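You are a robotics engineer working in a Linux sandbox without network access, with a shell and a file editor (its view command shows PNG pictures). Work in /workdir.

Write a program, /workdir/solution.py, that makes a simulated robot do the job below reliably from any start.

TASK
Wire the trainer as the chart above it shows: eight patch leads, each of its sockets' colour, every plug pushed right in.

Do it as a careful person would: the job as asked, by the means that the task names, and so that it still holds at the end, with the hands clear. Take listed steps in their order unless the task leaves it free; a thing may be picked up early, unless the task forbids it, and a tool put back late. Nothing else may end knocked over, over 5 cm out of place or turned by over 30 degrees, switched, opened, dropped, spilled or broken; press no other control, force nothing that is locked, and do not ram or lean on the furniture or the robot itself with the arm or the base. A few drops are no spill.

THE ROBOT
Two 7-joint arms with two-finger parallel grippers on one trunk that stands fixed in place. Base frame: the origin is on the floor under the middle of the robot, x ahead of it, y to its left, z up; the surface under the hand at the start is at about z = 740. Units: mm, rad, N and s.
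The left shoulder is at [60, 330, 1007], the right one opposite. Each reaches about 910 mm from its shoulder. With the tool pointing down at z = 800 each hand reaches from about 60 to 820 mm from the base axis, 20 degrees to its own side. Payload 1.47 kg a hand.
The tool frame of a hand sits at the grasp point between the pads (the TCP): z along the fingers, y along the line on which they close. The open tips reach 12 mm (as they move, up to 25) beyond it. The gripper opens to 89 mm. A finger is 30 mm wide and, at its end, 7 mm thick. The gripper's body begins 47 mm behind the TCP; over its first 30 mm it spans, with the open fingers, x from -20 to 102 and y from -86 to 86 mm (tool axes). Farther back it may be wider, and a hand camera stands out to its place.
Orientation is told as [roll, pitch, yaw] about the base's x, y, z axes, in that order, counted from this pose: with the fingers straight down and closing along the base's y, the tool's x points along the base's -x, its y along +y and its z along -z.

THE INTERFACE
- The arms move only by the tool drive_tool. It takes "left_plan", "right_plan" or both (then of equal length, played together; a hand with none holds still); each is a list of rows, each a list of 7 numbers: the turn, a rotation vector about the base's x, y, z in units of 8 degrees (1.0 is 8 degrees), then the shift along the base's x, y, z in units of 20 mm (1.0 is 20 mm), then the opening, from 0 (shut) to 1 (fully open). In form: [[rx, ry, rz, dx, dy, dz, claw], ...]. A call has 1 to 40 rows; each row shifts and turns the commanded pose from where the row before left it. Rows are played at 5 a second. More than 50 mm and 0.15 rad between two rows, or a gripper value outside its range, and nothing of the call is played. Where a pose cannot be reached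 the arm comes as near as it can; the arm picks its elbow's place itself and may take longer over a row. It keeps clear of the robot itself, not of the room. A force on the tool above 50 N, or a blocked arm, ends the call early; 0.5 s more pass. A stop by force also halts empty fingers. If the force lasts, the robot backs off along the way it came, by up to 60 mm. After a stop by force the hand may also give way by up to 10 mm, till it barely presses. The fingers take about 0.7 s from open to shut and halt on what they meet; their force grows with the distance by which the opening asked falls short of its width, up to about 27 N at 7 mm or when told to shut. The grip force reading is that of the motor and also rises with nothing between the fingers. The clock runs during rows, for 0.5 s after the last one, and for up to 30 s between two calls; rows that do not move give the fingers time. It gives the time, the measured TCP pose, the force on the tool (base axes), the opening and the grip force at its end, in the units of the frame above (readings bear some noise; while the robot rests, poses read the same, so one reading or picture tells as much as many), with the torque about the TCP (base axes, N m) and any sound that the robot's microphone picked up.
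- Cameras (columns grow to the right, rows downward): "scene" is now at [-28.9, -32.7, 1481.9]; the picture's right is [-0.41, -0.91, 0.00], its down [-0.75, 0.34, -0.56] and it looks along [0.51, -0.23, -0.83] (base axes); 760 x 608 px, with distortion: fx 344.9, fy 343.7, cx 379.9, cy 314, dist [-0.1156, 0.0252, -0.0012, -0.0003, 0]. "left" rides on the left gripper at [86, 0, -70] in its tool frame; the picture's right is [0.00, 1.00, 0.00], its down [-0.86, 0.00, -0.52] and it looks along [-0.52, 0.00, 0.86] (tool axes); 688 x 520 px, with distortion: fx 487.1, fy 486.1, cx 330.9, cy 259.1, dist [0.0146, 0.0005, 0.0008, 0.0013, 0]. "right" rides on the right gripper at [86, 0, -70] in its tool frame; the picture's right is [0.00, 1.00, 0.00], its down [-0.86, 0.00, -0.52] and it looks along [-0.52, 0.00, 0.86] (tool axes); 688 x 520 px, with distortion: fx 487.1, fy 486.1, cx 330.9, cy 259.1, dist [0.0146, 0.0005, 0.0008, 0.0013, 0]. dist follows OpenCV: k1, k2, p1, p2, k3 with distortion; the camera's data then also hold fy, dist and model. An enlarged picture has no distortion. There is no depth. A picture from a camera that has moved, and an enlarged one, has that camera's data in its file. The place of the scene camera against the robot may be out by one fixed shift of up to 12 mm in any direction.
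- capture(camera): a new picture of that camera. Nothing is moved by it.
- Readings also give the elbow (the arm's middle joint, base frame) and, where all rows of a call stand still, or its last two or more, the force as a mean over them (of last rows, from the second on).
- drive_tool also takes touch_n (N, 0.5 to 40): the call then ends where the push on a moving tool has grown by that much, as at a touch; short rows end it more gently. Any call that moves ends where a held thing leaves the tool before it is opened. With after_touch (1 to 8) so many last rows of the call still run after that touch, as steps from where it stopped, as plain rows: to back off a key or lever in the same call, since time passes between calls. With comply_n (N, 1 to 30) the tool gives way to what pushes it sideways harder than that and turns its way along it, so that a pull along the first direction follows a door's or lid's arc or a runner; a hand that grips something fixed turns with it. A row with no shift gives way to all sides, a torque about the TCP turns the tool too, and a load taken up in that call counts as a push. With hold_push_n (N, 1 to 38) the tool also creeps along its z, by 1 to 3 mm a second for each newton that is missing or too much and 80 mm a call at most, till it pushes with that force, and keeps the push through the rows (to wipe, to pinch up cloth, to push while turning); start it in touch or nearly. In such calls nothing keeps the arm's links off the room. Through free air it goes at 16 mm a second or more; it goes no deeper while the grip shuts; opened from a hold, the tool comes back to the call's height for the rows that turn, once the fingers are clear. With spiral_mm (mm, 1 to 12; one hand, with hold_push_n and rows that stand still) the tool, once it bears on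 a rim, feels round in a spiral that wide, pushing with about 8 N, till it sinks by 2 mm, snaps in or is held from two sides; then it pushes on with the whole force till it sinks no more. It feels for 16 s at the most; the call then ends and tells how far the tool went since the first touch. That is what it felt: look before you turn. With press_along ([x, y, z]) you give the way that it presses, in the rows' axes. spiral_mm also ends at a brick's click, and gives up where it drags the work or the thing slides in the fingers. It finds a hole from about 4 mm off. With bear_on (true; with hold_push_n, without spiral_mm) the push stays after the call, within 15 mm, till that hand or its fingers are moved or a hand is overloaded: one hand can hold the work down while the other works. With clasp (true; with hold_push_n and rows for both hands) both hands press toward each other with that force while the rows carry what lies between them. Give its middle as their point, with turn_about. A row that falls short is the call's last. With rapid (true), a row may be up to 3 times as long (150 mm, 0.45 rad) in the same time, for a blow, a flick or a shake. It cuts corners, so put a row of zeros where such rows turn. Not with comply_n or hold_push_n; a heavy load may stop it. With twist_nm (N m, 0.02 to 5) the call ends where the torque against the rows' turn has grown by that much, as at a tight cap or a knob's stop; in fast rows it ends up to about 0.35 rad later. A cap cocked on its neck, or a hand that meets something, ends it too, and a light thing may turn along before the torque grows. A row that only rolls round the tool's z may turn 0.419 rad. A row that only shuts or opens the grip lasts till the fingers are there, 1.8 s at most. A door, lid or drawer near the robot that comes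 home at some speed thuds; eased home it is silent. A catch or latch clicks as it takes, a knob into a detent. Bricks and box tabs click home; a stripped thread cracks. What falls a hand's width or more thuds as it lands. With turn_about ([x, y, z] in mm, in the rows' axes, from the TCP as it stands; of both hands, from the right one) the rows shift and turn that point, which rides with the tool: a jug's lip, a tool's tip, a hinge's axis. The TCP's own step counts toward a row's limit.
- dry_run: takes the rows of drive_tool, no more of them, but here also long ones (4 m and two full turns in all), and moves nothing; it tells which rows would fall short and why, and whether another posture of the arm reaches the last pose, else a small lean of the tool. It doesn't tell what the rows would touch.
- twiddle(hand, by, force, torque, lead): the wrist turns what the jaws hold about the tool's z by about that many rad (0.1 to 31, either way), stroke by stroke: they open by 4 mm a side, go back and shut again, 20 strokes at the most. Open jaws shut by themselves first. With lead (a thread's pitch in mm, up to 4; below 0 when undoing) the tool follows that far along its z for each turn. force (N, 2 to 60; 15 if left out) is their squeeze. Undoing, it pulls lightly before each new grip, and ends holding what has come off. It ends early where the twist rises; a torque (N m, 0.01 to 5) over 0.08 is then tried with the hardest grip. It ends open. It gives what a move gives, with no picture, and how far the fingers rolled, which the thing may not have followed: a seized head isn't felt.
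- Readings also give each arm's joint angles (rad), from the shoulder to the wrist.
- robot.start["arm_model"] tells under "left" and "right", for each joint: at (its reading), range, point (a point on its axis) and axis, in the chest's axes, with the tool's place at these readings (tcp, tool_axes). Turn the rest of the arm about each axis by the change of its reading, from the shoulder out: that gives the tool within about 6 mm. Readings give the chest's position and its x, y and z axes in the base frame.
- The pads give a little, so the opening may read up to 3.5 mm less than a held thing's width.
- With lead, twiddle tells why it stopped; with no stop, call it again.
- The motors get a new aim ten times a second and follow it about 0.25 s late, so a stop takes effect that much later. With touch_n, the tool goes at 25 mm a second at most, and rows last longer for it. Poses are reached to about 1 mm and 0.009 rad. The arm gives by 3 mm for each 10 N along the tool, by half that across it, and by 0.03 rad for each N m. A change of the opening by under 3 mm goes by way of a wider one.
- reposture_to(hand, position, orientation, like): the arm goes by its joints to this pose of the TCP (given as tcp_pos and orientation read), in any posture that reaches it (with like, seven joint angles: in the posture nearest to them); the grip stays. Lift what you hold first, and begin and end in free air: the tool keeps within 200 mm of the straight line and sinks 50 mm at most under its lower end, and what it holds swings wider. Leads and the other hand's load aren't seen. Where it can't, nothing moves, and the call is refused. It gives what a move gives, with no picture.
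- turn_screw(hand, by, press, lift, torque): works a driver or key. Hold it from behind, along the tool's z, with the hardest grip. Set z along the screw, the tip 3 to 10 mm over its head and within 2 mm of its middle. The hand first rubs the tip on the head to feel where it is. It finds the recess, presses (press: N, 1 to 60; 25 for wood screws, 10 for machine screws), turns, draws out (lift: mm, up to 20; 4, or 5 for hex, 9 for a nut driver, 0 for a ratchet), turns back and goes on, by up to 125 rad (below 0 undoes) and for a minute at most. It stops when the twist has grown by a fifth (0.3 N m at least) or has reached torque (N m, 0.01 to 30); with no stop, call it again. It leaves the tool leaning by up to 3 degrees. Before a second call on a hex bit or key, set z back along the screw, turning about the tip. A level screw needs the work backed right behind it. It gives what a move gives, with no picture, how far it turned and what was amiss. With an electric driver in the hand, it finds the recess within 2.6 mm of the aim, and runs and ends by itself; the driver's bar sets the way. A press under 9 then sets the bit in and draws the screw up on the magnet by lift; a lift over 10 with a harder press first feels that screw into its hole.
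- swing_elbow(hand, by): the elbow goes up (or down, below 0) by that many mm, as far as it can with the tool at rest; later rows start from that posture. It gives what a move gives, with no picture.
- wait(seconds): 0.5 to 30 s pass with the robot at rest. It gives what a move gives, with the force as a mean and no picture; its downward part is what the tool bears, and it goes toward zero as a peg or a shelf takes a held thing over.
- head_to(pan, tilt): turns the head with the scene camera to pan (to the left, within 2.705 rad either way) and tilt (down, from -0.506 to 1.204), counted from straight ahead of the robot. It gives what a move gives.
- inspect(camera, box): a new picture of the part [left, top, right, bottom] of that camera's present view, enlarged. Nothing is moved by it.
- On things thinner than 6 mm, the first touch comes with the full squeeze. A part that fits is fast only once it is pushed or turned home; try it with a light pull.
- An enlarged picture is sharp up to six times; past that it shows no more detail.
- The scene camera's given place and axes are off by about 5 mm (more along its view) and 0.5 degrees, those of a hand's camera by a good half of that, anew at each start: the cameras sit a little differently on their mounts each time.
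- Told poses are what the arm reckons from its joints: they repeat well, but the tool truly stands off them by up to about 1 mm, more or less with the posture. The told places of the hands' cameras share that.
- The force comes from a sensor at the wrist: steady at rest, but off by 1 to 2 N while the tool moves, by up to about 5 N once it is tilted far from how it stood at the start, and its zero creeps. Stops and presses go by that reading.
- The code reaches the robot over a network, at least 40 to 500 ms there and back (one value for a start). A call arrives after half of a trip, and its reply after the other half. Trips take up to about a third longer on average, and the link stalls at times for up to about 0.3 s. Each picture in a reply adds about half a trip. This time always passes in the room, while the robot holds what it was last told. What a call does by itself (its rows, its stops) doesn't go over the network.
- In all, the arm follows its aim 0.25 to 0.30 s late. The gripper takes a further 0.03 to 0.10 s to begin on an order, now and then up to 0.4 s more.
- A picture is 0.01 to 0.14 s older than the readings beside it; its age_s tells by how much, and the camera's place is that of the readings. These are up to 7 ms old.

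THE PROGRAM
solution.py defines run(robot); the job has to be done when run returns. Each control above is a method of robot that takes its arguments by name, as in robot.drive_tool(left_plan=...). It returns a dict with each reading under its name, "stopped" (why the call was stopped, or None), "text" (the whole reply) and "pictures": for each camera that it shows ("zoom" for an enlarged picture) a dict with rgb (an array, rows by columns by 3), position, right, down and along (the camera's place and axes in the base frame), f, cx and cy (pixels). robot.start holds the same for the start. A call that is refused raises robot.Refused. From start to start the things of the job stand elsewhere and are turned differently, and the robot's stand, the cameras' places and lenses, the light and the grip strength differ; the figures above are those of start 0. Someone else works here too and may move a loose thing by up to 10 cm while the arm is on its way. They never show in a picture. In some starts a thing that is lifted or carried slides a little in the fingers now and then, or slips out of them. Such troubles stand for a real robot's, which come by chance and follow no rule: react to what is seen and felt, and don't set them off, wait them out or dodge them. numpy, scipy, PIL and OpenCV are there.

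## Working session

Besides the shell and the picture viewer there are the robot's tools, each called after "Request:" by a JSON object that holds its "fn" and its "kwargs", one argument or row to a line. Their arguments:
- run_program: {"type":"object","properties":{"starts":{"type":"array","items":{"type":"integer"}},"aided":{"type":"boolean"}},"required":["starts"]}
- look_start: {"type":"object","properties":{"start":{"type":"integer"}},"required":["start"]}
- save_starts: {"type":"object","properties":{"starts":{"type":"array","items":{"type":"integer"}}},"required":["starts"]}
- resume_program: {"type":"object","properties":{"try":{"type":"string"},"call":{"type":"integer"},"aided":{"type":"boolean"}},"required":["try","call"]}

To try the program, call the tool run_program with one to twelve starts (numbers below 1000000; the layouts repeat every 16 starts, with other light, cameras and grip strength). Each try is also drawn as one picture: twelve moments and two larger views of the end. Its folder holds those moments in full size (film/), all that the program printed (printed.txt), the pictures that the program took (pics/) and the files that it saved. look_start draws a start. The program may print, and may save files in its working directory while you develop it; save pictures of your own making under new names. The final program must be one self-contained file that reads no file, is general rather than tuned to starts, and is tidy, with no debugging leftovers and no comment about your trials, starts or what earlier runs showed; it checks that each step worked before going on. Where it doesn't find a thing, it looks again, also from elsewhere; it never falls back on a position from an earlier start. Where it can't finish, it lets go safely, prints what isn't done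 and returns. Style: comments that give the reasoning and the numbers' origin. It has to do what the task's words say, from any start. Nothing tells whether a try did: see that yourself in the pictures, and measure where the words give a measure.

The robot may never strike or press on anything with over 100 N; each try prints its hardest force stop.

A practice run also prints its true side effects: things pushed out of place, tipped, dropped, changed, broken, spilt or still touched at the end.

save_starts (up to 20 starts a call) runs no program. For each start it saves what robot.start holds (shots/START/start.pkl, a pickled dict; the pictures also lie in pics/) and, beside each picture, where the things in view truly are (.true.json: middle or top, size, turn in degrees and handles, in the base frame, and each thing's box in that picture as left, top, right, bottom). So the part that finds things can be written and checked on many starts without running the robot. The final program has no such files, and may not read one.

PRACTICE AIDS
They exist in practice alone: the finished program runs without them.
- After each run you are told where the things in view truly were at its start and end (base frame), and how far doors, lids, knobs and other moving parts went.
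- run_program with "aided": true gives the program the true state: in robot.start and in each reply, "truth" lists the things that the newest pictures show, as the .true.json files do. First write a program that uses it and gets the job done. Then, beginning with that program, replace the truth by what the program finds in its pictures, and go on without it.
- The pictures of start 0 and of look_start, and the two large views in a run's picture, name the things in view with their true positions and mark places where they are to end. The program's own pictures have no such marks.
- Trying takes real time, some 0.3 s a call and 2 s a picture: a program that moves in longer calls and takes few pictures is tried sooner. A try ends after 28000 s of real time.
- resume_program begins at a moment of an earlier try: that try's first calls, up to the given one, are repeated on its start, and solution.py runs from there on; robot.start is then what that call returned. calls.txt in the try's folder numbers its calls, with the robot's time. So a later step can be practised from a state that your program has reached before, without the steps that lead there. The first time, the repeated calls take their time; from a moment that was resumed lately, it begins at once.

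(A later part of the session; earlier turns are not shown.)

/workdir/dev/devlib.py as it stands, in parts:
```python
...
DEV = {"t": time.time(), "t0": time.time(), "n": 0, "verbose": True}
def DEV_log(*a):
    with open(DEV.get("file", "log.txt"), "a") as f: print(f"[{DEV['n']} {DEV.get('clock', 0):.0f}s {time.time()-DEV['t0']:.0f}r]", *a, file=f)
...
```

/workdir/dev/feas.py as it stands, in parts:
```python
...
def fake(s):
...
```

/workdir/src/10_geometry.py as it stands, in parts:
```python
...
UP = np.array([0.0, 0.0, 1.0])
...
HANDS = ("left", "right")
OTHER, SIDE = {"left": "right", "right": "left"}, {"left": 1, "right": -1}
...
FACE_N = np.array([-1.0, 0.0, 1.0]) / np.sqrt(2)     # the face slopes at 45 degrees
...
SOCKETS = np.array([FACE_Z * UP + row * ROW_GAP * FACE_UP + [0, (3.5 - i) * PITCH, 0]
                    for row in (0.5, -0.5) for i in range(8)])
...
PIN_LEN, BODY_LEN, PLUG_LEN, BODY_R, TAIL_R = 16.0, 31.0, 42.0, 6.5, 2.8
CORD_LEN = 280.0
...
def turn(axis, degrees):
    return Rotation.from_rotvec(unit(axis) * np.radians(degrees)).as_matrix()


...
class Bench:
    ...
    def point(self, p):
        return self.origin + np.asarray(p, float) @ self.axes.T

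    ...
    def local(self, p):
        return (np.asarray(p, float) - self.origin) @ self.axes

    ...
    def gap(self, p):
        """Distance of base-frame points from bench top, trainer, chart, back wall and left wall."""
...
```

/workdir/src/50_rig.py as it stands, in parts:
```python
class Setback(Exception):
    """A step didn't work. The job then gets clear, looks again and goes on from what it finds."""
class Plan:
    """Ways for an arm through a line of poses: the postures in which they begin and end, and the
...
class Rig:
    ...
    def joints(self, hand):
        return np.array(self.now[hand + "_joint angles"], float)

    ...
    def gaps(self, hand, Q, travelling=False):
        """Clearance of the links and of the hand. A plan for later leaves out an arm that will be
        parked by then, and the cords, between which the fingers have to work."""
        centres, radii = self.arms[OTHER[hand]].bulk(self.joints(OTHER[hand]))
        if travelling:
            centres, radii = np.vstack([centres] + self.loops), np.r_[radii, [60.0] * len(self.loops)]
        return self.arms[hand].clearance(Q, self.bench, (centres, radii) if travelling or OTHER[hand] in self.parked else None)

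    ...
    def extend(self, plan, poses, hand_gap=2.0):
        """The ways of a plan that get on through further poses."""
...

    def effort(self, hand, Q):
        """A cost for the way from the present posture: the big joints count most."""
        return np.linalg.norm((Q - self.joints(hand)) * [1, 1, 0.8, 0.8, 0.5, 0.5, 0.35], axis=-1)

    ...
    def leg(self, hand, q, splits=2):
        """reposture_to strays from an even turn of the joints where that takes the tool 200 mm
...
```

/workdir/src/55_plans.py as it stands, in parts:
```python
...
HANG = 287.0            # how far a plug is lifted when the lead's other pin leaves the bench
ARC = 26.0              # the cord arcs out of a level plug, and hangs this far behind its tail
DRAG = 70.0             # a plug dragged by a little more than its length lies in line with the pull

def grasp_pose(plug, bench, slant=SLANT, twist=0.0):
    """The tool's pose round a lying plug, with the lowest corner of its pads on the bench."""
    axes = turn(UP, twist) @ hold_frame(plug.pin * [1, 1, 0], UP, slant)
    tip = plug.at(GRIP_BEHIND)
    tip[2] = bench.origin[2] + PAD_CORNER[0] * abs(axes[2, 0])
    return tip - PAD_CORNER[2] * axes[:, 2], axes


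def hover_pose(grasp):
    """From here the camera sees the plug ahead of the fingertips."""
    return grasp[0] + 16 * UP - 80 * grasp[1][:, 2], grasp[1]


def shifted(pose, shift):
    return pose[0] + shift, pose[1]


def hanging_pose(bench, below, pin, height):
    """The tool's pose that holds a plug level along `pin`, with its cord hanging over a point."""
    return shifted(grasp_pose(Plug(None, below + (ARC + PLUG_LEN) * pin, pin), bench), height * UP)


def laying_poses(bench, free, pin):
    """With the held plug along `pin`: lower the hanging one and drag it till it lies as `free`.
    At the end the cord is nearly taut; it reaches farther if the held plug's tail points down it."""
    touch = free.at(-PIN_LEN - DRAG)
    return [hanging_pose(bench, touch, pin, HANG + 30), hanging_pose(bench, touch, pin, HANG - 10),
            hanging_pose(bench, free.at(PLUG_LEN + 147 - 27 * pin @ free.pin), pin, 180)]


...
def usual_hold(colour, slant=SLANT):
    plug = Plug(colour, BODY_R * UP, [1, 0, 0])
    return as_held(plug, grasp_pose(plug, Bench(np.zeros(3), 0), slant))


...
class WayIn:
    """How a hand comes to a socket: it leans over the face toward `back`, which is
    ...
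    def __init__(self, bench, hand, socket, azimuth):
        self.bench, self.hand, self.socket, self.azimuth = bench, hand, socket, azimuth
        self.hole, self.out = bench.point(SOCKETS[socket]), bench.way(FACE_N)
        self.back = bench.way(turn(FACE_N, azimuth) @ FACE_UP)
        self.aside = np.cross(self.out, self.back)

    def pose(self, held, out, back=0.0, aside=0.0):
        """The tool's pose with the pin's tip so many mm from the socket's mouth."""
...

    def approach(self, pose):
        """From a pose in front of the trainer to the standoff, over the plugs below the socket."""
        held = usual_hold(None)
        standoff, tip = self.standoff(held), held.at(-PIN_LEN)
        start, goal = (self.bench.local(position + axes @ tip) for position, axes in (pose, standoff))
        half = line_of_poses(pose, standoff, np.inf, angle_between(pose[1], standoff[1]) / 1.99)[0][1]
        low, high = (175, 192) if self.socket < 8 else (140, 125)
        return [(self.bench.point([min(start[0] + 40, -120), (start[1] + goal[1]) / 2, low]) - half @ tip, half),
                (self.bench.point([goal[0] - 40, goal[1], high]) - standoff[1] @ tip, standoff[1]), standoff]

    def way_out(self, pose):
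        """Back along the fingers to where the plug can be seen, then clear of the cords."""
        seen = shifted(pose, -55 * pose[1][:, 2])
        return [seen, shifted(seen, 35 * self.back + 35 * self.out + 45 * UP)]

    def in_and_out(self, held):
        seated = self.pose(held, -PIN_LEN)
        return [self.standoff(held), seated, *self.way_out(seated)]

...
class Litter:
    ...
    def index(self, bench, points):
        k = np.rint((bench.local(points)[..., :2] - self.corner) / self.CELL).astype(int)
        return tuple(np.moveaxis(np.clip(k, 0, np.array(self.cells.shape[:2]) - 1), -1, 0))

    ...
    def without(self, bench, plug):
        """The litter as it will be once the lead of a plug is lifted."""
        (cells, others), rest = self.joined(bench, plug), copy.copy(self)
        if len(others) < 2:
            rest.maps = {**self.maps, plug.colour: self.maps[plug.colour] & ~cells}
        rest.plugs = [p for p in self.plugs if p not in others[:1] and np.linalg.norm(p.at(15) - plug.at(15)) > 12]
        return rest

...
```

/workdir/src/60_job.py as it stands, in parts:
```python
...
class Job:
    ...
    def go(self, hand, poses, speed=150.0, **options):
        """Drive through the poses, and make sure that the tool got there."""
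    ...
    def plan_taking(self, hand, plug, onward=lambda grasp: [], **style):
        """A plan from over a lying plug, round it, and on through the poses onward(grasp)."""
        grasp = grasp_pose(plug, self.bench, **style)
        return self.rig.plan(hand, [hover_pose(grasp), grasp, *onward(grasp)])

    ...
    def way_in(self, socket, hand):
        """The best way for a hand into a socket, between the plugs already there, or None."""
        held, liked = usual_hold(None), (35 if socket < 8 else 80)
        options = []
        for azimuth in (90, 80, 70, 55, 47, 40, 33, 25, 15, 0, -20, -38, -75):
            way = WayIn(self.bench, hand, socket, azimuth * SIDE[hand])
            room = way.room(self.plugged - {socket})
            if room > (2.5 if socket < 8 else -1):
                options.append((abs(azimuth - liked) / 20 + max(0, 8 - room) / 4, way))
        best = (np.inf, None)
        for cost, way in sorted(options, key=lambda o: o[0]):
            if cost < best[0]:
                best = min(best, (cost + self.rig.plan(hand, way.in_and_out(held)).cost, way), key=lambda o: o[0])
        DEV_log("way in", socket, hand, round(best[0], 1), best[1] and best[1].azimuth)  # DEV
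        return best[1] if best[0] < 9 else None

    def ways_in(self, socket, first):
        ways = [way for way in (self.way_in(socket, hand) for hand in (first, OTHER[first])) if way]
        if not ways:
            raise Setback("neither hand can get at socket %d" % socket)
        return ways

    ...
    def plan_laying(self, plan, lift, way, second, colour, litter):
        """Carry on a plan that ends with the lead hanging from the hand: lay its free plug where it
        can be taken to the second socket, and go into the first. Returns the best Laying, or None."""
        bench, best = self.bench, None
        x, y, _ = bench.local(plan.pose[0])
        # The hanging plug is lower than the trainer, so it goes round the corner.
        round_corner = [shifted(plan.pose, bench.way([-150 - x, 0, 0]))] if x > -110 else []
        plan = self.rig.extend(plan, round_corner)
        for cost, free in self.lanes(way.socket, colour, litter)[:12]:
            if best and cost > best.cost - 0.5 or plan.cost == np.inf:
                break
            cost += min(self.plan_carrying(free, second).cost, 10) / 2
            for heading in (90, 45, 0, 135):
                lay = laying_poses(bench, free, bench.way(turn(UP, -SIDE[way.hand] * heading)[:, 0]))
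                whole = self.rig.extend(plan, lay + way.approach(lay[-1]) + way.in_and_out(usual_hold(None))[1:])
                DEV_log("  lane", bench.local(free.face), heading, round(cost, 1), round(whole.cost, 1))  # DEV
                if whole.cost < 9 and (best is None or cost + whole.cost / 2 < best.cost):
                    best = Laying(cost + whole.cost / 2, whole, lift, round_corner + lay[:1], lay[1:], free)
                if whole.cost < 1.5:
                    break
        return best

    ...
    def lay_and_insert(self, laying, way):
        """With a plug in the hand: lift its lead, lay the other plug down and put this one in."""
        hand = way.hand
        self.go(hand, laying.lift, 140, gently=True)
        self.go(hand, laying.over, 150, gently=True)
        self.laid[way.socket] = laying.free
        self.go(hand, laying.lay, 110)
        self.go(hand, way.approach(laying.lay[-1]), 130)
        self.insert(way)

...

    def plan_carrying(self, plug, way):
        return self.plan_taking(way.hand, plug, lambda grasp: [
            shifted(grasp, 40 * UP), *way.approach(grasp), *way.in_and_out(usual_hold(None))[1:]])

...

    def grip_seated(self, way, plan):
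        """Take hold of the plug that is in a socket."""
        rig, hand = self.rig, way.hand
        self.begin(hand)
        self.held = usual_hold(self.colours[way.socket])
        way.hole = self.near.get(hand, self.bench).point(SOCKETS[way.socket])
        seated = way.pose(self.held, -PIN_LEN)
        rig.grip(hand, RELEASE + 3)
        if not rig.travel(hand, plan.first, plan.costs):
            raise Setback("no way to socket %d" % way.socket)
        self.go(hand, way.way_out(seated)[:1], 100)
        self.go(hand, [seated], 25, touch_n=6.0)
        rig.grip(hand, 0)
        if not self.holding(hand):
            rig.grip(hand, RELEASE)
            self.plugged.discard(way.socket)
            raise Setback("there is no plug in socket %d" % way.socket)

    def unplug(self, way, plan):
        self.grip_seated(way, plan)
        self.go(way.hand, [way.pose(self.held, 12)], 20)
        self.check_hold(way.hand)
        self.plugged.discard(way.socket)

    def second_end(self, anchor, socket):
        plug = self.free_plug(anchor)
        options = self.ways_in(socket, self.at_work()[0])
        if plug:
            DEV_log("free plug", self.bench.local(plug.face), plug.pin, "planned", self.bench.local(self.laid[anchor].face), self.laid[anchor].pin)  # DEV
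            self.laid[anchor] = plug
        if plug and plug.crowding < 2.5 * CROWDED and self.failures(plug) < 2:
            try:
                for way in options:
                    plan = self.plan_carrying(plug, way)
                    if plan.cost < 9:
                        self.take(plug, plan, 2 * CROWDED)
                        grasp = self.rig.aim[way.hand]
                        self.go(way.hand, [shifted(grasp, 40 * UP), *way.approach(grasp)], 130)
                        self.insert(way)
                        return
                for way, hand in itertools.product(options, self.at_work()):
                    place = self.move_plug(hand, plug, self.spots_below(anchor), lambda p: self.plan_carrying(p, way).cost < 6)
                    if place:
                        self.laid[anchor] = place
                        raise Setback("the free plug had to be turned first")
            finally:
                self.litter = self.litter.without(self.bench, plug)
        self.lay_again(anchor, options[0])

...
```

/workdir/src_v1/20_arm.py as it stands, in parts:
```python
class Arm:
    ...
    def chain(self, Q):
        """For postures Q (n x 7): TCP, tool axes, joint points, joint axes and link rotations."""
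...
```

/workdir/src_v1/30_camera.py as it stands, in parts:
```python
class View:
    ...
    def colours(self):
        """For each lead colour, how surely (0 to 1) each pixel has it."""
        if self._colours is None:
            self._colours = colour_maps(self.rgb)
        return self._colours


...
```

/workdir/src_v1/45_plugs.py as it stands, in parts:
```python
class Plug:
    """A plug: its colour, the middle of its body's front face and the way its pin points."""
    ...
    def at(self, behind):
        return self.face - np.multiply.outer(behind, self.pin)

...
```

```bash
cd /workdir && cat > dev/feas2.py <<'E'
__name__="x"
exec(open('/workdir/dev/feas.py').read())
DEV['file']='/dev/null'
for s in map(int,sys.argv[1:]):
    job=fake(s); b=job.bench
    for lower in (12,15,11,8):
        hand=HANDS[lower>11]; out=[]
        for az in (80,50):
            way=WayIn(b,hand,lower,az*SIDE[hand]); row=[]
            for heading in (-90,-45,0,45,90,135):
                c=[job.plan_carrying(Plug("red",b.point([-160,SOCKETS[lower,1]+dy*SIDE[hand],6.5]),b.way(turn(UP,-SIDE[hand]*heading)[:,0])),way).cost for dy in (-60,100)]
                row.append("/".join("%d"%min(k,9) if k<99 else "-" for k in c))
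            out.append(" ".join(row))
        print(s,np.round(b.origin[:2]),lower," || ".join(out),flush=True)
E
export OMP_NUM_THREADS=1 OPENBLAS_NUM_THREADS=1; (python dev/feas2.py 0 2 3 9 11 > tmp/f1.txt 2>&1 &) ; python dev/feas2.py 12 13 14 15 6 > tmp/f2.txt 2>&1; sleep 10; cat tmp/f1.txt tmp/f2.txt
```

```text
0 [ 506. -240.] 12 3/1 0/- -/- 4/1 1/0 -/0 || 0/1 0/2 6/- 4/1 0/0 -/0
0 [ 506. -240.] 15 1/1 -/6 -/2 2/1 0/0 -/0 || 1/1 4/5 -/4 4/1 0/0 -/0
0 [ 506. -240.] 11 -/3 -/2 1/3 0/1 0/0 -/1 || -/3 -/0 0/0 0/1 1/0 -/0
0 [ 506. -240.] 8 -/- -/- -/- 2/- 0/0 -/0 || -/- -/2 -/1 0/- 0/1 -/-
2 [456. 409.] 12 -/- -/- -/0 0/0 1/0 -/0 || -/- -/- -/0 0/0 4/0 -/-
2 [456. 409.] 15 -/- -/3 1/0 1/1 0/1 -/0 || -/- -/0 0/0 0/0 1/0 -/0
2 [456. 409.] 11 2/2 -/- -/3 3/0 1/0 -/0 || 4/4 -/- -/5 5/0 1/0 -/0
2 [456. 409.] 8 4/1 -/- -/1 1/0 0/0 -/1 || 4/2 -/- -/0 1/0 0/0 -/0
3 [654. 159.] 12 -/4 -/0 0/0 0/1 3/0 -/- || -/4 -/0 0/0 0/0 -/- -/-
3 [654. 159.] 15 -/0 0/0 0/0 1/0 0/1 -/- || -/0 0/0 0/0 0/0 -/- -/-
3 [654. 159.] 11 0/1 0/0 0/2 0/0 0/1 -/4 || 0/0 0/0 0/2 0/- -/- -/-
3 [654. 159.] 8 0/0 0/0 2/0 1/0 1/2 -/2 || 0/0 0/0 2/2 2/2 2/2 -/2
9 [605. -39.] 12 0/0 0/0 0/2 0/0 0/0 -/3 || 0/0 0/0 0/2 0/0 0/0 -/3
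9 [605. -39.] 15 0/0 0/0 1/5 1/1 0/0 -/2 || 0/0 0/0 1/3 2/1 2/1 -/2
9 [605. -39.] 11 -/1 -/0 1/0 2/1 0/0 -/3 || -/0 0/0 0/0 0/1 0/0 -/-
9 [605. -39.] 8 1/2 4/1 1/- 2/2 1/0 -/3 || 1/0 0/0 0/4 -/1 1/1 -/2
11 [655. 110.] 12 -/1 0/0 0/0 0/0 0/0 -/- || -/0 0/0 0/0 0/0 -/- -/-
11 [655. 110.] 15 2/0 0/0 0/0 0/0 0/0 -/9 || 2/1 0/0 0/0 0/0 5/5 -/9
11 [655. 110.] 11 0/0 0/0 0/0 0/1 0/1 -/- || 0/1 0/0 0/1 0/- -/- -/-
11 [655. 110.] 8 0/0 0/0 1/2 1/0 1/3 -/3 || 0/0 0/0 1/2 -/3 3/3 -/3
12 [656.   9.] 12 -/0 0/1 0/0 0/0 0/0 -/- || -/0 0/0 0/0 0/0 -/- -/-
12 [656.   9.] 15 0/0 0/0 0/1 0/1 0/0 -/- || 0/0 0/0 0/1 0/- -/- -/-
12 [656.   9.] 11 3/2 2/0 0/0 0/0 0/0 -/- || 3/0 0/0 0/0 0/0 -/- -/-
12 [656.   9.] 8 0/1 1/0 1/2 0/1 0/0 -/- || 3/0 0/0 0/2 0/- -/- -/-
13 [555. 309.] 12 -/- -/0 0/0 0/1 3/0 -/2 || -/- -/0 0/0 0/1 -/- -/-
13 [555. 309.] 15 -/1 7/1 0/1 0/1 0/0 -/1 || -/0 5/0 0/0 0/4 1/1 -/1
13 [555. 309.] 11 0/0 2/2 5/4 1/0 0/0 -/0 || 0/0 1/- 9/4 3/0 0/0 -/0
13 [555. 309.] 8 0/0 -/- -/2 1/0 0/0 -/1 || 0/0 -/- -/2 1/0 0/0 -/0
14 [454. -91.] 12 -/3 2/1 -/- -/- 1/1 -/2 || 1/1 1/1 1/- 5/- 0/1 -/5
14 [454. -91.] 15 3/1 2/- -/- -/3 1/1 -/2 || 2/1 0/5 4/- -/4 1/1 -/0
14 [454. -91.] 11 5/- -/5 3/3 7/- 1/1 -/1 || -/0 -/0 0/1 0/5 0/0 -/1
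14 [454. -91.] 8 -/- -/- -/- -/- 2/2 -/2 || 1/2 1/2 2/3 5/- 2/1 -/0
15 [655. 159.] 12 -/5 -/0 0/0 0/1 3/0 -/- || -/5 -/0 0/0 0/0 -/- -/-
15 [655. 159.] 15 -/0 0/0 0/0 0/0 0/1 -/- || -/0 0/1 0/0 0/0 -/- -/-
15 [655. 159.] 11 0/0 0/0 0/2 0/0 0/1 -/4 || 0/0 0/0 0/2 0/- -/- -/-
15 [655. 159.] 8 0/0 0/0 2/0 1/0 1/2 -/3 || 0/0 0/0 2/2 2/2 2/2 -/2
6 [505. -42.] 12 3/2 3/1 1/- 2/5 1/1 -/2 || 0/0 0/0 0/- 2/5 0/0 -/-
6 [505. -42.] 15 3/0 3/1 -/- 4/5 0/0 -/1 || 0/0 1/1 0/- 4/2 0/0 -/0
6 [505. -42.] 11 3/- 3/2 3/3 2/- 0/1 -/1 || 0/0 0/0 0/2 0/5 0/0 -/1
6 [505. -42.] 8 -/- -/- -/- -/6 1/0 -/1 || 0/0 0/2 1/5 -/4 0/1 -/1
```

```bash
cd /workdir && cat > dev/feas3.py <<'E'
__name__="x"
exec(open('/workdir/dev/feas.py').read())
DEV['file']='/dev/null'
for s in map(int,sys.argv[1:]):
    job=fake(s); b=job.bench; rig=job.rig; lower=12; hand="right"
    way=job.ways_in(lower,hand)[0]
    plug=sorted([p for p in job.litter.plugs if p.colour=="green"],key=lambda p:abs(b.local(p.face)[1])/200+max(0,b.local(p.face)[0]+100)/100)[0]
    lift=[shifted(grasp_pose(plug,b),50*UP)]+[hanging_pose(b,plug.face,plug.pin,HANG+h) for h in (-80,30)]
    free=Plug("green",b.point([-175,-190,6.5]),b.way([0,-1,0])); lay=laying_poses(b,free,b.way([0,1,0]))
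    g=grasp_pose(plug,b); poses=[hover_pose(g),g]+lift+lay+way.approach(lay[-1])+way.in_and_out(usual_hold(None))[1:]
    plan=rig.plan(hand,poses[:1]); print(s,b.origin,b.local(plug.face)); 
    for k,p in enumerate(poses[1:]):
        plan=rig.extend(plan,[p]); print("  ",k,np.round(b.local(p[0])),len(plan.costs),round(plan.cost,1),plan.last[plan.costs.argmin()] if len(plan.costs) else "", round(rig.plan(hand,[p]).cost,1))
print(rig.arms["right"].limits.T)
E
python dev/feas3.py 9 12 15
```

```text
9 [604.78 -39.42 740.  ] [-138.92 -167.11    6.5 ]
   0 [-138. -199.   29.] 14 0.0 [ 0.17  0.27 -0.14  2.39  0.93  0.73  0.78] 0.0
   1 [-138. -199.   79.] 14 0.0 [ 0.18  0.13 -0.17  2.4   0.8   0.81  0.92] 0.0
   2 [-140. -131.  236.] 14 0.0 [ 0.25 -0.17 -0.11  2.27  0.59  1.06  1.38] 0.0
   3 [-140. -131.  346.] 14 0.0 [ 0.24 -0.23 -0.11  2.03  0.51  1.32  1.54] 0.0
   4 [-175. -239.  346.] 14 0.0 [ 0.13 -0.36 -0.26  2.12  0.43  1.45  1.39] 0.0
   5 [-175. -239.  306.] 14 0.0 [ 0.13 -0.35 -0.26  2.22  0.44  1.35  1.34] 0.0
   6 [-175.   63.  209.] 11 0.0 [ 0.44 -0.02  0.2   2.24  0.67  0.71  1.74] 0.0
   7 [-160.  -17.  160.] 11 0.0 [0.27 0.05 0.03 2.36 1.2  0.94 2.18] 0.0
   8 [-107.  -83.  161.] 11 2.3 [ 2.05 -1.2  -1.68  2.02  2.84 -0.45  1.12] 0.0
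   9 [-67. -83. 125.] 11 2.3 [ 2.17 -1.33 -1.74  1.85  2.73 -0.49  1.12] 0.0
   10 [-49. -43.  85.] 11 2.3 [ 2.32 -1.4  -1.8   1.75  2.67 -0.43  1.13] 0.0
   11 [-63. -90. 111.] 11 2.3 [ 2.17 -1.37 -1.75  1.83  2.68 -0.51  1.11] 0.0
   12 [ -83. -125.  185.] 4 2.3 [ 2.02 -1.27 -1.6   1.9   2.74 -0.61  1.18] 0.0
12 [655.72   8.99 740.  ] [-178.8  -164.33    6.5 ]
   0 [-168. -194.   29.] 14 0.0 [-0.27  0.42  0.41  2.21  0.53  0.74  0.92] 0.0
   1 [-168. -194.   79.] 14 0.0 [-0.29  0.29  0.42  2.21  0.53  0.86  0.97] 0.0
   2 [-191. -130.  236.] 14 0.0 [-0.25 -0.03  0.49  2.1   0.58  1.2   1.21] 0.0
   3 [-191. -130.  346.] 14 0.0 [-0.27 -0.09  0.46  1.85  0.56  1.47  1.33] 0.0
   4 [-175. -240.  346.] 14 0.0 [-0.4  -0.2   0.32  1.98  0.59  1.44  1.38] 0.0
   5 [-175. -240.  306.] 14 0.0 [-0.4  -0.2   0.33  2.08  0.6   1.34  1.33] 0.0
   6 [-175.   62.  209.] 11 0.0 [-0.02  0.25  0.72  1.99  0.4   0.67  1.95] 0.0
   7 [-160.  -17.  160.] 11 0.0 [-0.25  0.29  0.68  2.15  1.06  0.77  2.33] 0.0
   8 [-107.  -83.  161.] 2 4.3 [-0.84  1.21  1.4   1.79  2.83 -0.45  1.16] 0.0
   9 [-67. -83. 125.] 2 4.3 [-0.73  1.35  1.37  1.59  2.72 -0.53  1.14] 0.0
   10 [-49. -43.  85.] 2 4.3 [-0.58  1.45  1.34  1.45  2.67 -0.5   1.14] 0.0
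   11 [-63. -90. 111.] 2 4.3 [-0.73  1.4   1.38  1.56  2.68 -0.54  1.13] 0.0
   12 [ -83. -125.  185.] 2 4.3 [-0.87  1.27  1.48  1.67  2.73 -0.62  1.21] 0.0
15 [655.47 158.69 740.  ] [-126.91 -191.2     6.5 ]
   0 [-118. -221.   29.] 11 0.0 [ 0.62  0.58 -0.3   1.91  0.96  0.88  0.94] 0.0
   1 [-118. -221.   79.] 11 0.0 [ 0.64  0.48 -0.34  1.92  0.88  0.95  1.03] 0.0
   2 [-137. -156.  236.] 9 0.0 [ 0.77  0.27 -0.36  1.78  0.68  1.14  1.4 ] 0.0
   3 [-137. -156.  346.] 7 0.0 [ 0.75  0.22 -0.38  1.54  0.61  1.38  1.56] 0.0
   4 [-175. -240.  346.] 7 0.0 [ 0.77 -0.15 -0.42  1.96  0.47  1.16  1.77] 0.0
   5 [-175. -240.  306.] 7 0.0 [ 0.78 -0.13 -0.42  2.05  0.5   1.07  1.71] 0.0
   6 [-175.   62.  209.] 7 0.0 [ 1.    0.53 -0.21  1.52  0.65  0.79  2.02] 0.0
   7 [-160.  -17.  160.] 7 0.0 [ 0.78  0.45 -0.15  1.85  1.34  0.79  2.42] 0.0
   8 [-107.  -83.  161.] 2 4.6 [-0.32  0.65  1.04  1.99  1.61  0.23  2.96] 0.0
   9 [-67. -83. 125.] 2 4.9 [-0.22  0.78  0.93  1.86  1.5   0.25  2.98] 0.0
   10 [-49. -43.  85.] 2 4.9 [-0.02  0.91  0.79  1.67  1.54  0.25  2.95] 0.1
   11 [-63. -90. 111.] 2 4.9 [-0.16  0.76  0.81  1.84  1.56  0.33  2.95] 0.0
   12 [ -83. -125.  185.] 0 inf  0.0
[[-3.05 -2.02 -3.05 -0.05 -3.05 -1.66 -3.05]
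 [ 3.05  2.06  3.05  3.    3.05  2.45  3.05]]
```

```bash
cd /workdir && python - <<'E'
def sub(f,a,b):
    s=open(f).read(); assert s.count(a)==1,(f,a,s.count(a)); open(f,'w').write(s.replace(a,b))
def cut(f,a,b,new):
    s=open(f).read(); i=s.index(a); j=s.index(b,i); open(f,'w').write(s[:i]+new+s[j:])
f='src/50_rig.py'
sub(f,'''    def effort(self, hand, Q):''','''    def swivel_costs(self, starts, plan, anchor):
        """What it costs to go from each of some postures to each beginning of a plan by turning all
        joints evenly, with a plug in hand whose cord ends at `anchor`. The tool must keep near the
        straight way and turn little more than it has to, else the cord winds round the fingers."""
        share, shape = np.linspace(0, 1, 9)[:, None], (len(starts), len(plan.first), 9)
        Q = starts[:, None, None] + (plan.first - starts[:, None])[:, :, None] * share
        tcp, axes = (v.reshape(shape + v.shape[1:]) for v in self.arms[plan.hand].chain(Q.reshape(-1, 7))[:2])

        def angles(A, B):
            return np.arccos(np.clip(((A * B).sum((-2, -1)) - 1) / 2, -1, 1))

        held = usual_hold(None)
        stray = np.linalg.norm(tcp - tcp[:, :, :1] * (1 - share) - tcp[:, :, -1:] * share, axis=3).max(2)
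        detour = angles(axes[:, :, 1:], axes[:, :, :-1]).sum(2) - angles(axes[:, :, 0], axes[:, :, -1])
        stretch = np.linalg.norm(tcp + axes @ held.at(PLUG_LEN) - anchor, axis=3).max(2)
        height = self.bench.gap(tcp + axes @ held.at(-PIN_LEN)).min(2)
        costs = (stray / 80) ** 2 + (detour / 0.6) ** 2 + np.clip(stretch - 230, 0, None) / 10 + np.clip(65 - height, 0, None) / 6
        costs[(costs > 12) | (stretch > CORD_LEN - 5) | (axes[..., 2, 2].max(2) > 0.2)] = np.inf
        near = np.isfinite(costs)
        if near.any():
            links, tool = self.gaps(plan.hand, Q[near].reshape(-1, 7))
            costs[near] += np.where(((links > 8) & (tool > 12)).reshape(-1, 9).all(1), 0, np.inf)
        return costs + plan.costs

    def link(self, plan, following, anchor):
        """The ways of a plan from whose end the arm can swivel on into another plan."""
        if max(plan.cost, following.cost) == np.inf:
            return Plan(plan.hand, plan.first[:0], plan.last[:0], plan.costs[:0], following.pose)
        costs = np.maximum(plan.costs, self.swivel_costs(plan.last, following, anchor).min(1))
        good = np.isfinite(costs)
        return Plan(plan.hand, plan.first[good], plan.last[good], costs[good], following.pose)

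    def swivel(self, plan, anchor):
        """Turn the hand, with a plug in it, to the beginning of a plan."""
        for skip in range(3):
            costs = self.swivel_costs(self.joints(plan.hand)[None], plan, anchor)[0]
            k = np.argsort(costs)[min(skip, len(costs) - 1)]
            DEV_log("swivel", round(costs[k], 1), round(plan.costs[k], 1), self.joints(plan.hand), plan.first[k])  # DEV
            if costs[k] < np.inf and self.leg(plan.hand, plan.first[k]):
                return
        raise Setback("the %s hand can't be turned with the lead in it" % plan.hand)

    def effort(self, hand, Q):''')
f='src/55_plans.py'
cut(f,'    def approach(self, pose):','    def way_out(','''    def entry(self):
        """Where the way in begins: above the plugs that are in, and the arcs of their cords."""
        held = usual_hold(None)
        position, axes = self.standoff(held)
        height = self.bench.local(position + axes @ held.at(-PIN_LEN))[2]
        return position + self.bench.way([-40, 0, (192 if self.socket < 8 else 130) - height]), axes

    def ready(self, plug):
        """Before the hand swivels to the entry, it holds its plug level in front of the trainer,
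        between the socket and a lying plug."""
        x, y, _ = self.bench.local(plug.at(PLUG_LEN))
        return self.bench.point([min(x, -150), (2 * SOCKETS[self.socket, 1] + y) / 3, 0])

''')
sub(f,'''        self.aside = np.cross(self.out, self.back)
''','''        self.aside = np.cross(self.out, self.back)
        self.plan = None            # for the arm, from the entry in and out again
''')
f='src/60_job.py'
sub(f,'''                best = min(best, (cost + self.rig.plan(hand, way.in_and_out(held)).cost, way), key=lambda o: o[0])
''','''                way.plan = self.rig.plan(hand, [way.entry(), *way.in_and_out(held)], keep=30)
                best = min(best, (cost + way.plan.cost, way), key=lambda o: o[0])
''')
sub(f,'''            cost += min(self.plan_carrying(free, second).cost, 10) / 2
''','''            cost += min(self.plan_carrying(free, second, way.socket).cost, 10) / 2
''')
sub(f,'''                lay = laying_poses(bench, free, bench.way(turn(UP, -SIDE[way.hand] * heading)[:, 0]))
                whole = self.rig.extend(plan, lay + way.approach(lay[-1]) + way.in_and_out(usual_hold(None))[1:])
''','''                pin = bench.way(turn(UP, -SIDE[way.hand] * heading)[:, 0])
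                lay = laying_poses(bench, free, pin) + [hanging_pose(bench, way.ready(free), pin, READY)]
                whole = self.rig.link(self.rig.extend(plan, lay), way.plan, free.at(PLUG_LEN))
''')
sub(f,'''        self.go(hand, way.approach(laying.lay[-1]), 130)
''','''        self.rig.swivel(way.plan, laying.free.at(PLUG_LEN))
''')
cut(f,'    def plan_carrying(','    def grip_seated(','''    def tail(self, socket):
        return self.bench.point(SOCKETS[socket] + PLUG_LEN * FACE_N)

    def carrying_poses(self, plug, way):
        return [shifted(grasp_pose(plug, self.bench), 40 * UP), hanging_pose(self.bench, way.ready(plug), plug.pin, READY)]

    def plan_carrying(self, plug, way, anchor):
        """A plan for taking the free plug of the lead in socket `anchor` to another socket."""
        plan = self.plan_taking(way.hand, plug, lambda grasp: self.carrying_poses(plug, way))
        return self.rig.link(plan, way.plan, self.tail(anchor))

    def lay_again(self, anchor, second):
        """The free plug can't be taken: pull the other one out, lift the lead and lay it anew."""
        rig, bench, held = self.rig, self.bench, usual_hold(self.colours[anchor])
        litter = self.litter.without(bench, self.laid[anchor])
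        for way, heading in itertools.product(self.ways_in(anchor, HANDS[int(SOCKETS[anchor, 1] < 0)]), (90, 45, 0)):
            standoff, seated, seen, clear = way.in_and_out(held)
            level, top = (hanging_pose(bench, way.ready(self.laid[anchor]), bench.way(turn(UP, -SIDE[way.hand] * heading)[:, 0]), height)
                          for height in (READY, HANG + 30))
            laying = self.plan_laying(rig.plan(way.hand, [level, top]), [top], way, second, held.colour, litter)
            if laying:
                plan = rig.link(rig.plan(way.hand, [clear, seen, seated, standoff, way.entry()], keep=30), laying.plan, level[0])
                if plan.cost < 9:
                    DEV_log("lay again", round(laying.cost, 1), self.bench.local(laying.free.face), laying.free.pin)  # DEV
                    self.unplug(way, plan)
                    self.litter = litter
                    self.go(way.hand, [standoff, way.entry()], 100)
                    rig.swivel(laying.plan, level[0])
                    self.lay_and_insert(laying, way)
                    return
        raise Setback("the lead in socket %d can't be laid again" % anchor)

''')
sub(f,'''                    plan = self.plan_carrying(plug, way)
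''','''                    plan = self.plan_carrying(plug, way, anchor)
''')
sub(f,'''                        grasp = self.rig.aim[way.hand]
                        self.go(way.hand, [shifted(grasp, 40 * UP), *way.approach(grasp)], 130)
''','''                        self.go(way.hand, self.carrying_poses(plug, way), 140)
                        self.rig.swivel(way.plan, self.tail(anchor))
''')
sub(f,'lambda p: self.plan_carrying(p, way).cost < 6','lambda p: self.plan_carrying(p, way, anchor).cost < 6')
sub('src/55_plans.py','''DRAG = 70.0 ''','''READY = 150.0           # the height at which the hand has room to swivel over the bench
DRAG = 70.0 ''')
E
export OMP_NUM_THREADS=1 OPENBLAS_NUM_THREADS=1; (python dev/feas.py 0 1 2 3 4 5 6 7 > tmp/f1.txt 2>&1 &) ; python dev/feas.py 8 9 10 11 12 13 14 15 > tmp/f2.txt 2>&1; sleep 20; cat tmp/f1.txt tmp/f2.txt
```

```text
0 12:5.9/1.5(-206,141)h135 2s | 13:4.1/0.2(-195,142)h135 1s | 14:1.9/1.4(-166,-201)h90 2s | 15:0.8/0.4(-166,-171)h90 1s | 11:NONE[-128.  223.] 6s | 10:NONE[ -6. 239.] 5s | 9:1.5/2.1(-175,172)h-90 3s | 8:NONE[145. 182.] 0s
1 12:1.6/1.1(-135,-172)h90 0s | 13:4.5/4.2(-135,-172)h90 4s | 14:1.7/2.6(-175,-172)h135 2s | 15:1.8/2.5(-175,-172)h135 3s | 11:10.7/7.3(-175,-112)h-90 3s | 10:5.7/6.5(-195,-202)h-135 2s | 9:1.2/1.6(-175,172)h-45 2s | 8:NONE[101. 241.] 1s
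2 12:7.4/3.6(-175,-202)h45 3s | 13:6.3/1.5(-175,-172)h90 1s | 14:5.7/0.8(-175,-172)h135 2s | 15:NONE[ 117. -215.] 0s | 11:1.6/0.2(-166,171)h-90 1s | 10:2.0/0.1(-175,202)h-90 1s | 9:1.5/0.3(-175,172)h-90 1s | 8:1.2/0.8(-175,172)h-45 1s
3 12:2.3/1.5(-195,-172)h136 1s | 13:1.4/0.8(-175,-172)h136 1s | 14:1.1/0.8(-175,-172)h136 0s | 15:NONE[  90. -205.] 0s | 11:7.1/1.2(-195,-142)h-134 2s | 10:7.3/3.4(-175,-172)h-134 2s | 9:0.7/0.6(-175,172)h-134 1s | 8:NONE[ 81. 268.] 0s
4 12:12.5/2.9(-135,112)h90 3s | 13:9.2/0.8(-195,112)h135 2s | 14:0.9/0.8(-175,-172)h135 0s | 15:1.2/1.3(-175,-172)h135 1s | 11:1.9/1.9(-195,172)h-45 2s | 10:1.1/1.4(-175,172)h-45 0s | 9:0.7/0.4(-175,172)h-135 1s | 8:0.8/0.4(-175,172)h-135 1s
5 12:2.9/0.4(-135,-112)h90 0s | 13:6.6/2.1(-195,112)h135 4s | 14:1.2/1.5(-175,-172)h90 1s | 15:NONE[ 107. -256.] 1s | 11:7.9/4.7(-166,-171)h-135 3s | 10:3.4/2.9(-146,201)h-45 4s | 9:2.7/4.3(-166,171)h-45 3s | 8:1.6/1.3(-175,172)h-135 3s
6 12:2.8/2.6(-195,-202)h45 1s | 13:1.9/2.3(-175,-202)h45 2s | 14:2.2/2.3(-175,-172)h45 3s | 15:2.4/2.4(-175,-172)h90 4s | 11:4.4/3.7(-175,-172)h-90 4s | 10:2.6/2.8(-195,202)h-90 3s | 9:3.1/5.2(-175,172)h-90 4s | 8:1.8/2.5(-175,172)h-135 3s
7 12:9.8/0.6(-206,-111)h89 3s | 13:3.3/1.8(-195,-142)h134 1s | 14:0.9/0.8(-175,-172)h89 0s | 15:NONE[ 168. -243.] 0s | 11:3.3/3.0(-175,-172)h-91 4s | 10:1.8/0.5(-146,201)h-91 2s | 9:2.4/3.5(-166,171)h-46 2s | 8:1.6/1.2(-166,201)h-91 1s
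8 12:1.0/0.9(-175,-172)h90 1s | 13:1.5/1.2(-175,-172)h135 1s | 14:1.4/1.6(-175,-172)h135 2s | 15:0.9/0.8(-175,-172)h135 1s | 11:6.7/2.2(-175,-172)h-135 4s | 10:2.2/0.5(-135,202)h-135 2s | 9:0.7/0.7(-175,172)h-45 1s | 8:1.4/1.3(-175,172)h-135 2s
9 12:6.3/1.9(-175,172)h135 4s | 13:6.2/1.8(-175,172)h135 3s | 14:0.6/0.4(-175,-172)h135 0s | 15:NONE[  97. -264.] 0s | 11:0.9/0.7(-175,172)h-135 0s | 10:1.4/1.5(-175,172)h-135 1s | 9:1.2/1.5(-175,172)h-135 2s | 8:1.6/2.2(-175,172)h-135 3s
10 12:1.2/0.8(-175,-202)h135 2s | 13:5.9/0.6(-175,-172)h135 3s | 14:0.8/0.5(-175,-172)h135 1s | 15:NONE[ 103. -241.] 0s | 11:1.2/1.0(-175,202)h-135 1s | 10:1.1/1.4(-175,172)h-90 1s | 9:1.3/1.2(-175,172)h-135 3s | 8:NONE[ 65. 271.] 0s
11 12:5.4/0.6(-206,-111)h134 2s | 13:7.3/6.4(-135,-112)h134 3s | 14:1.1/0.9(-175,-172)h134 1s | 15:1.3/1.3(-175,-172)h134 3s | 11:1.4/0.9(-195,172)h-136 2s | 10:1.2/0.5(-195,172)h-136 1s | 9:1.0/1.0(-175,172)h-136 1s | 8:1.5/1.3(-175,172)h-136 3s
12 12:9.4/1.5(-186,111)h135 4s | 13:8.5/2.2(-175,112)h135 3s | 14:6.8/1.0(-175,142)h135 3s | 15:1.3/1.3(-175,-172)h135 3s | 11:1.3/1.4(-175,172)h-135 2s | 10:1.0/0.4(-175,172)h-135 1s | 9:1.4/1.7(-175,172)h-135 3s | 8:NONE[187. 221.] 1s
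13 12:6.7/1.0(-195,-172)h90 3s | 13:NONE[-156. -110.] 5s | 14:1.4/0.7(-175,-202)h135 3s | 15:NONE[ 175. -248.] 0s | 11:1.6/0.9(-195,172)h-90 2s | 10:1.3/1.2(-175,202)h-135 2s | 9:0.8/0.7(-175,172)h-90 1s | 8:1.1/0.8(-175,202)h-90 1s
14 12:3.2/2.3(-175,-112)h45 4s | 13:4.9/2.3(-195,-142)h45 4s | 14:3.3/3.4(-166,-201)h45 5s | 15:2.0/1.2(-166,-171)h135 3s | 11:NONE[-146.  285.] 7s | 10:5.3/7.2(-195,-142)h-135 4s | 9:NONE[-93. 170.] 3s | 8:NONE[112. 278.] 5s
15 12:4.1/2.1(-195,-112)h135 1s | 13:4.6/0.8(-195,-172)h135 3s | 14:1.3/1.3(-175,-172)h135 1s | 15:1.6/0.6(-175,-172)h135 2s | 11:6.8/2.0(-166,-171)h-135 2s | 10:1.7/1.0(-195,202)h-135 1s | 9:0.6/0.3(-175,172)h-135 1s | 8:NONE[152. 249.] 0s
```

```bash
cd /workdir && cat > dev/feas3.py <<'E'
__name__="x"
exec(open('/workdir/dev/feas.py').read())
DEV['file']='/dev/null'
for s,lower,xy,ly in ((0,11,(-128,223),190),(0,10,(-6,239),230),(14,11,(-146,285),190),(14,9,(-93,170),280),(13,13,(-156,-110),-230)):
    job=fake(s); b=job.bench; rig=job.rig; hand=HANDS[lower>11]
    way=job.ways_in(lower,hand)[0]
    plug=min(job.litter.plugs,key=lambda p:np.linalg.norm(b.local(p.face)[:2]-xy))
    lift=[shifted(grasp_pose(plug,b),50*UP)]+[hanging_pose(b,plug.face,plug.pin,HANG+h) for h in (-80,30)]
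    pin=b.way([0,-SIDE[hand],0])
    free=Plug("green",b.point([-175,ly,6.5]),-pin); lay=laying_poses(b,free,pin)+[hanging_pose(b,way.ready(free),pin,READY)]
    g=grasp_pose(plug,b); poses=[hover_pose(g),g]+lift+lay
    plan=rig.plan(hand,poses[:1]); print(s,b.origin,b.local(plug.face),plug.pin); 
    for k,p in enumerate(poses[1:]):
        plan=rig.extend(plan,[p]); print("  ",k,np.round(p[0]),len(plan.costs),round(plan.cost,1),plan.last[plan.costs.argmin()] if len(plan.costs) else "", round(rig.plan(hand,[p]).cost,1))
    print(rig.link(plan,way.plan,free.at(42)).cost,way.azimuth,len(way.plan.costs),way.plan.first[np.argsort(way.plan.costs)[:4]])
E
python dev/feas3.py
```

```text
0 [ 506.39 -239.98  740.  ] [-128.24  222.65    6.5 ] [ 0.05 -1.    0.  ]
   0 [376.  14. 769.] 4 0.0 [ 1.12  0.66 -0.79  2.27 -1.56 -0.89 -2.41] 0.0
   1 [376.  14. 819.] 4 0.0 [ 1.19  0.54 -0.89  2.23 -1.75 -0.88 -2.22] 0.0
   2 [380. -54. 976.] 4 0.0 [ 1.45  0.46 -1.08  1.77 -2.13 -1.09 -1.53] 0.0
   3 [ 380.  -54. 1086.] 4 0.6 [ 1.45  0.46 -1.16  1.44 -2.22 -1.34 -1.29] 0.0
   4 [ 331.   -1. 1086.] 3 1.9 [ 1.83  0.11 -1.32  1.72 -2.54 -1.17 -1.22] 0.0
   5 [ 331.   -1. 1046.] 3 1.9 [ 1.82  0.1  -1.3   1.84 -2.51 -1.07 -1.29] 0.0
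   6 [ 331. -303.  949.] 1 4.1 [-1.23 -0.76  2.05  1.58  1.2   0.95  2.03] 0.0
   7 [ 331. -213.  919.] 1 4.1 [-1.06 -0.58  1.96  1.95  1.22  0.81  1.82] 0.0
inf 80 9 [[ 1.05  0.51 -0.41  2.27 -0.82 -0.91 -0.42]
 [ 1.46  0.7  -0.9   2.22 -0.83 -1.11 -0.14]
 [-1.66 -0.72  2.21  2.21 -0.83 -1.13 -0.12]
 [ 0.48  0.47  0.23  2.33 -0.72 -0.75 -0.73]]
0 [ 506.39 -239.98  740.  ] [ -6.19 238.65   6.5 ] [-0.29 -0.96  0.  ]
   0 [509.  29. 769.] 9 0.0 [ 0.45  0.53 -0.01  1.99  0.84  0.73  1.05] 0.0
   1 [509.  29. 819.] 9 0.0 [ 0.46  0.42 -0.03  2.    0.78  0.81  1.14] 0.0
   2 [489. -36. 976.] 7 0.0 [ 0.56  0.22 -0.04  1.84  0.61  1.04  1.51] 0.0
   3 [ 489.  -36. 1086.] 5 0.0 [ 0.56  0.17 -0.05  1.6   0.54  1.29  1.66] 0.0
   4 [ 331.   39. 1086.] 2 1.5 [ 2.6   0.84 -2.41  2.26  1.05  1.58  1.57] 0.0
   5 [ 331.   39. 1046.] 2 1.5 [ 2.61  0.86 -2.36  2.36  1.09  1.5   1.52] 0.0
   6 [ 331. -263.  949.] 0 inf  0.0
   7 [ 331. -172.  919.] 0 inf  0.0
inf 80 7 [[ 1.01  0.46 -0.45  2.37 -0.88 -0.98 -0.45]
 [-1.8  -0.6   2.31  2.34 -0.88 -1.13 -0.27]
 [ 0.42  0.42  0.2   2.42 -0.82 -0.81 -0.71]
 [-0.35  0.42  1.23  2.24  2.45  0.26  2.37]]
14 [453.54 -90.98 740.  ] [-145.87  284.96    6.5 ] [ 0. -1.  0.]
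   0 [309. 226. 769.] 5 1.8 [ 2.09 -0.51 -2.24  2.52 -2.84 -0.42 -2.04] 0.1
   1 [309. 226. 819.] 5 1.8 [ 1.93 -0.32 -2.07  2.53 -2.7  -0.58 -2.11] 1.1
   2 [309. 158. 976.] 5 1.9 [ 0.   -0.2   0.09  2.35 -2.5  -1.03 -1.83] 0.0
   3 [ 309.  158. 1086.] 5 1.9 [-0.01 -0.26  0.12  2.06 -2.57 -1.31 -1.59] 0.0
   4 [ 279.  149. 1086.] 5 1.9 [ 0.01 -0.35  0.14  2.14 -2.55 -1.31 -1.57] 0.0
   5 [ 279.  149. 1046.] 5 1.9 [ 0.02 -0.34  0.13  2.26 -2.54 -1.21 -1.65] 0.0
   6 [ 278. -153.  949.] 3 3.2 [ 0.68  0.36  0.38  1.67 -2.92 -0.7  -0.7 ] 0.0
   7 [279. -63. 919.] 3 3.2 [ 0.42  0.15  0.41  2.07 -2.61 -0.61 -1.16] 0.0
3.218248540013014 70 13 [[ 0.94  0.24 -0.62  2.58 -1.31 -0.96 -0.46]
 [ 1.39  0.41 -1.09  2.56 -1.27 -1.16 -0.38]
 [-0.94  0.77  1.73  2.41  2.5  -0.12  1.94]
 [ 2.22 -0.78 -1.48  2.37  2.76 -0.13  1.63]]
14 [453.54 -90.98 740.  ] [-93.17 170.48   6.5 ] [ 0.62 -0.78  0.  ]
   0 [341. 104. 769.] 2 4.0 [ 1.91  0.15 -1.11  2.69  2.29  0.21  0.83] 0.5
   1 [341. 104. 819.] 2 4.0 [ 1.86 -0.17 -1.09  2.61  2.45 -0.11  0.51] 2.0
   2 [384.  51. 976.] 1 4.0 [ 2.17 -0.43 -1.19  2.14  2.5  -0.71  0.41] 0.0
   3 [ 384.   51. 1086.] 1 4.0 [ 2.22 -0.47 -1.11  1.84  2.56 -1.03  0.33] 0.0
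   4 [ 280.  239. 1086.] 0 inf  0.0
   5 [ 280.  239. 1046.] 0 inf  0.1
   6 [279. -63. 949.] 0 inf  0.0
   7 [279.  23. 919.] 0 inf  0.0
inf 55 9 [[ 2.26 -0.44 -1.95  2.26 -2.49 -0.61  0.32]
 [-0.78  0.34  1.03  2.29 -2.31 -0.67  0.15]
 [ 2.16 -0.93 -1.44  2.24  2.64 -0.57  1.52]
 [-0.98  0.87  1.66  2.23  2.76 -0.55  1.4 ]]
13 [555.17 308.88 740.  ] [-155.56 -109.74    6.5 ] [-0.23  0.97  0.  ]
   0 [407. 168. 769.] 12 0.0 [ 0.9   0.61 -0.    1.89  0.97  0.5   1.4 ] 0.0
   1 [407. 168. 819.] 12 0.0 [ 0.93  0.5  -0.05  1.91  0.88  0.57  1.51] 0.0
   2 [392. 234. 976.] 7 0.0 [ 1.06  0.39 -0.14  1.64  0.61  0.85  1.93] 0.0
   3 [ 392.  234. 1086.] 7 0.0 [ 1.05  0.35 -0.17  1.4   0.52  1.11  2.07] 0.0
   4 [ 381.   29. 1086.] 7 0.0 [ 0.98 -0.27 -0.27  2.12  0.39  0.96  2.11] 0.0
   5 [ 381.   29. 1046.] 7 0.0 [ 0.99 -0.25 -0.27  2.21  0.43  0.86  2.06] 0.0
   6 [380. 331. 949.] 7 0.0 [ 1.17  0.64 -0.14  1.37  0.5   0.72  2.34] 0.0
   7 [380. 240. 919.] 7 0.0 [ 1.1   0.41 -0.1   1.8   0.61  0.56  2.12] 0.0
0.8456054598073274 -80 13 [[ 1.3   0.79 -0.82  1.96 -0.91 -1.07 -0.02]
 [-0.14  0.86  1.1   2.22 -0.04 -0.44 -1.74]
 [-0.05  0.77  0.92  2.2  -0.36 -0.46 -1.36]
 [ 0.98  0.63 -0.4   2.01 -0.95 -0.87 -0.25]]
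```

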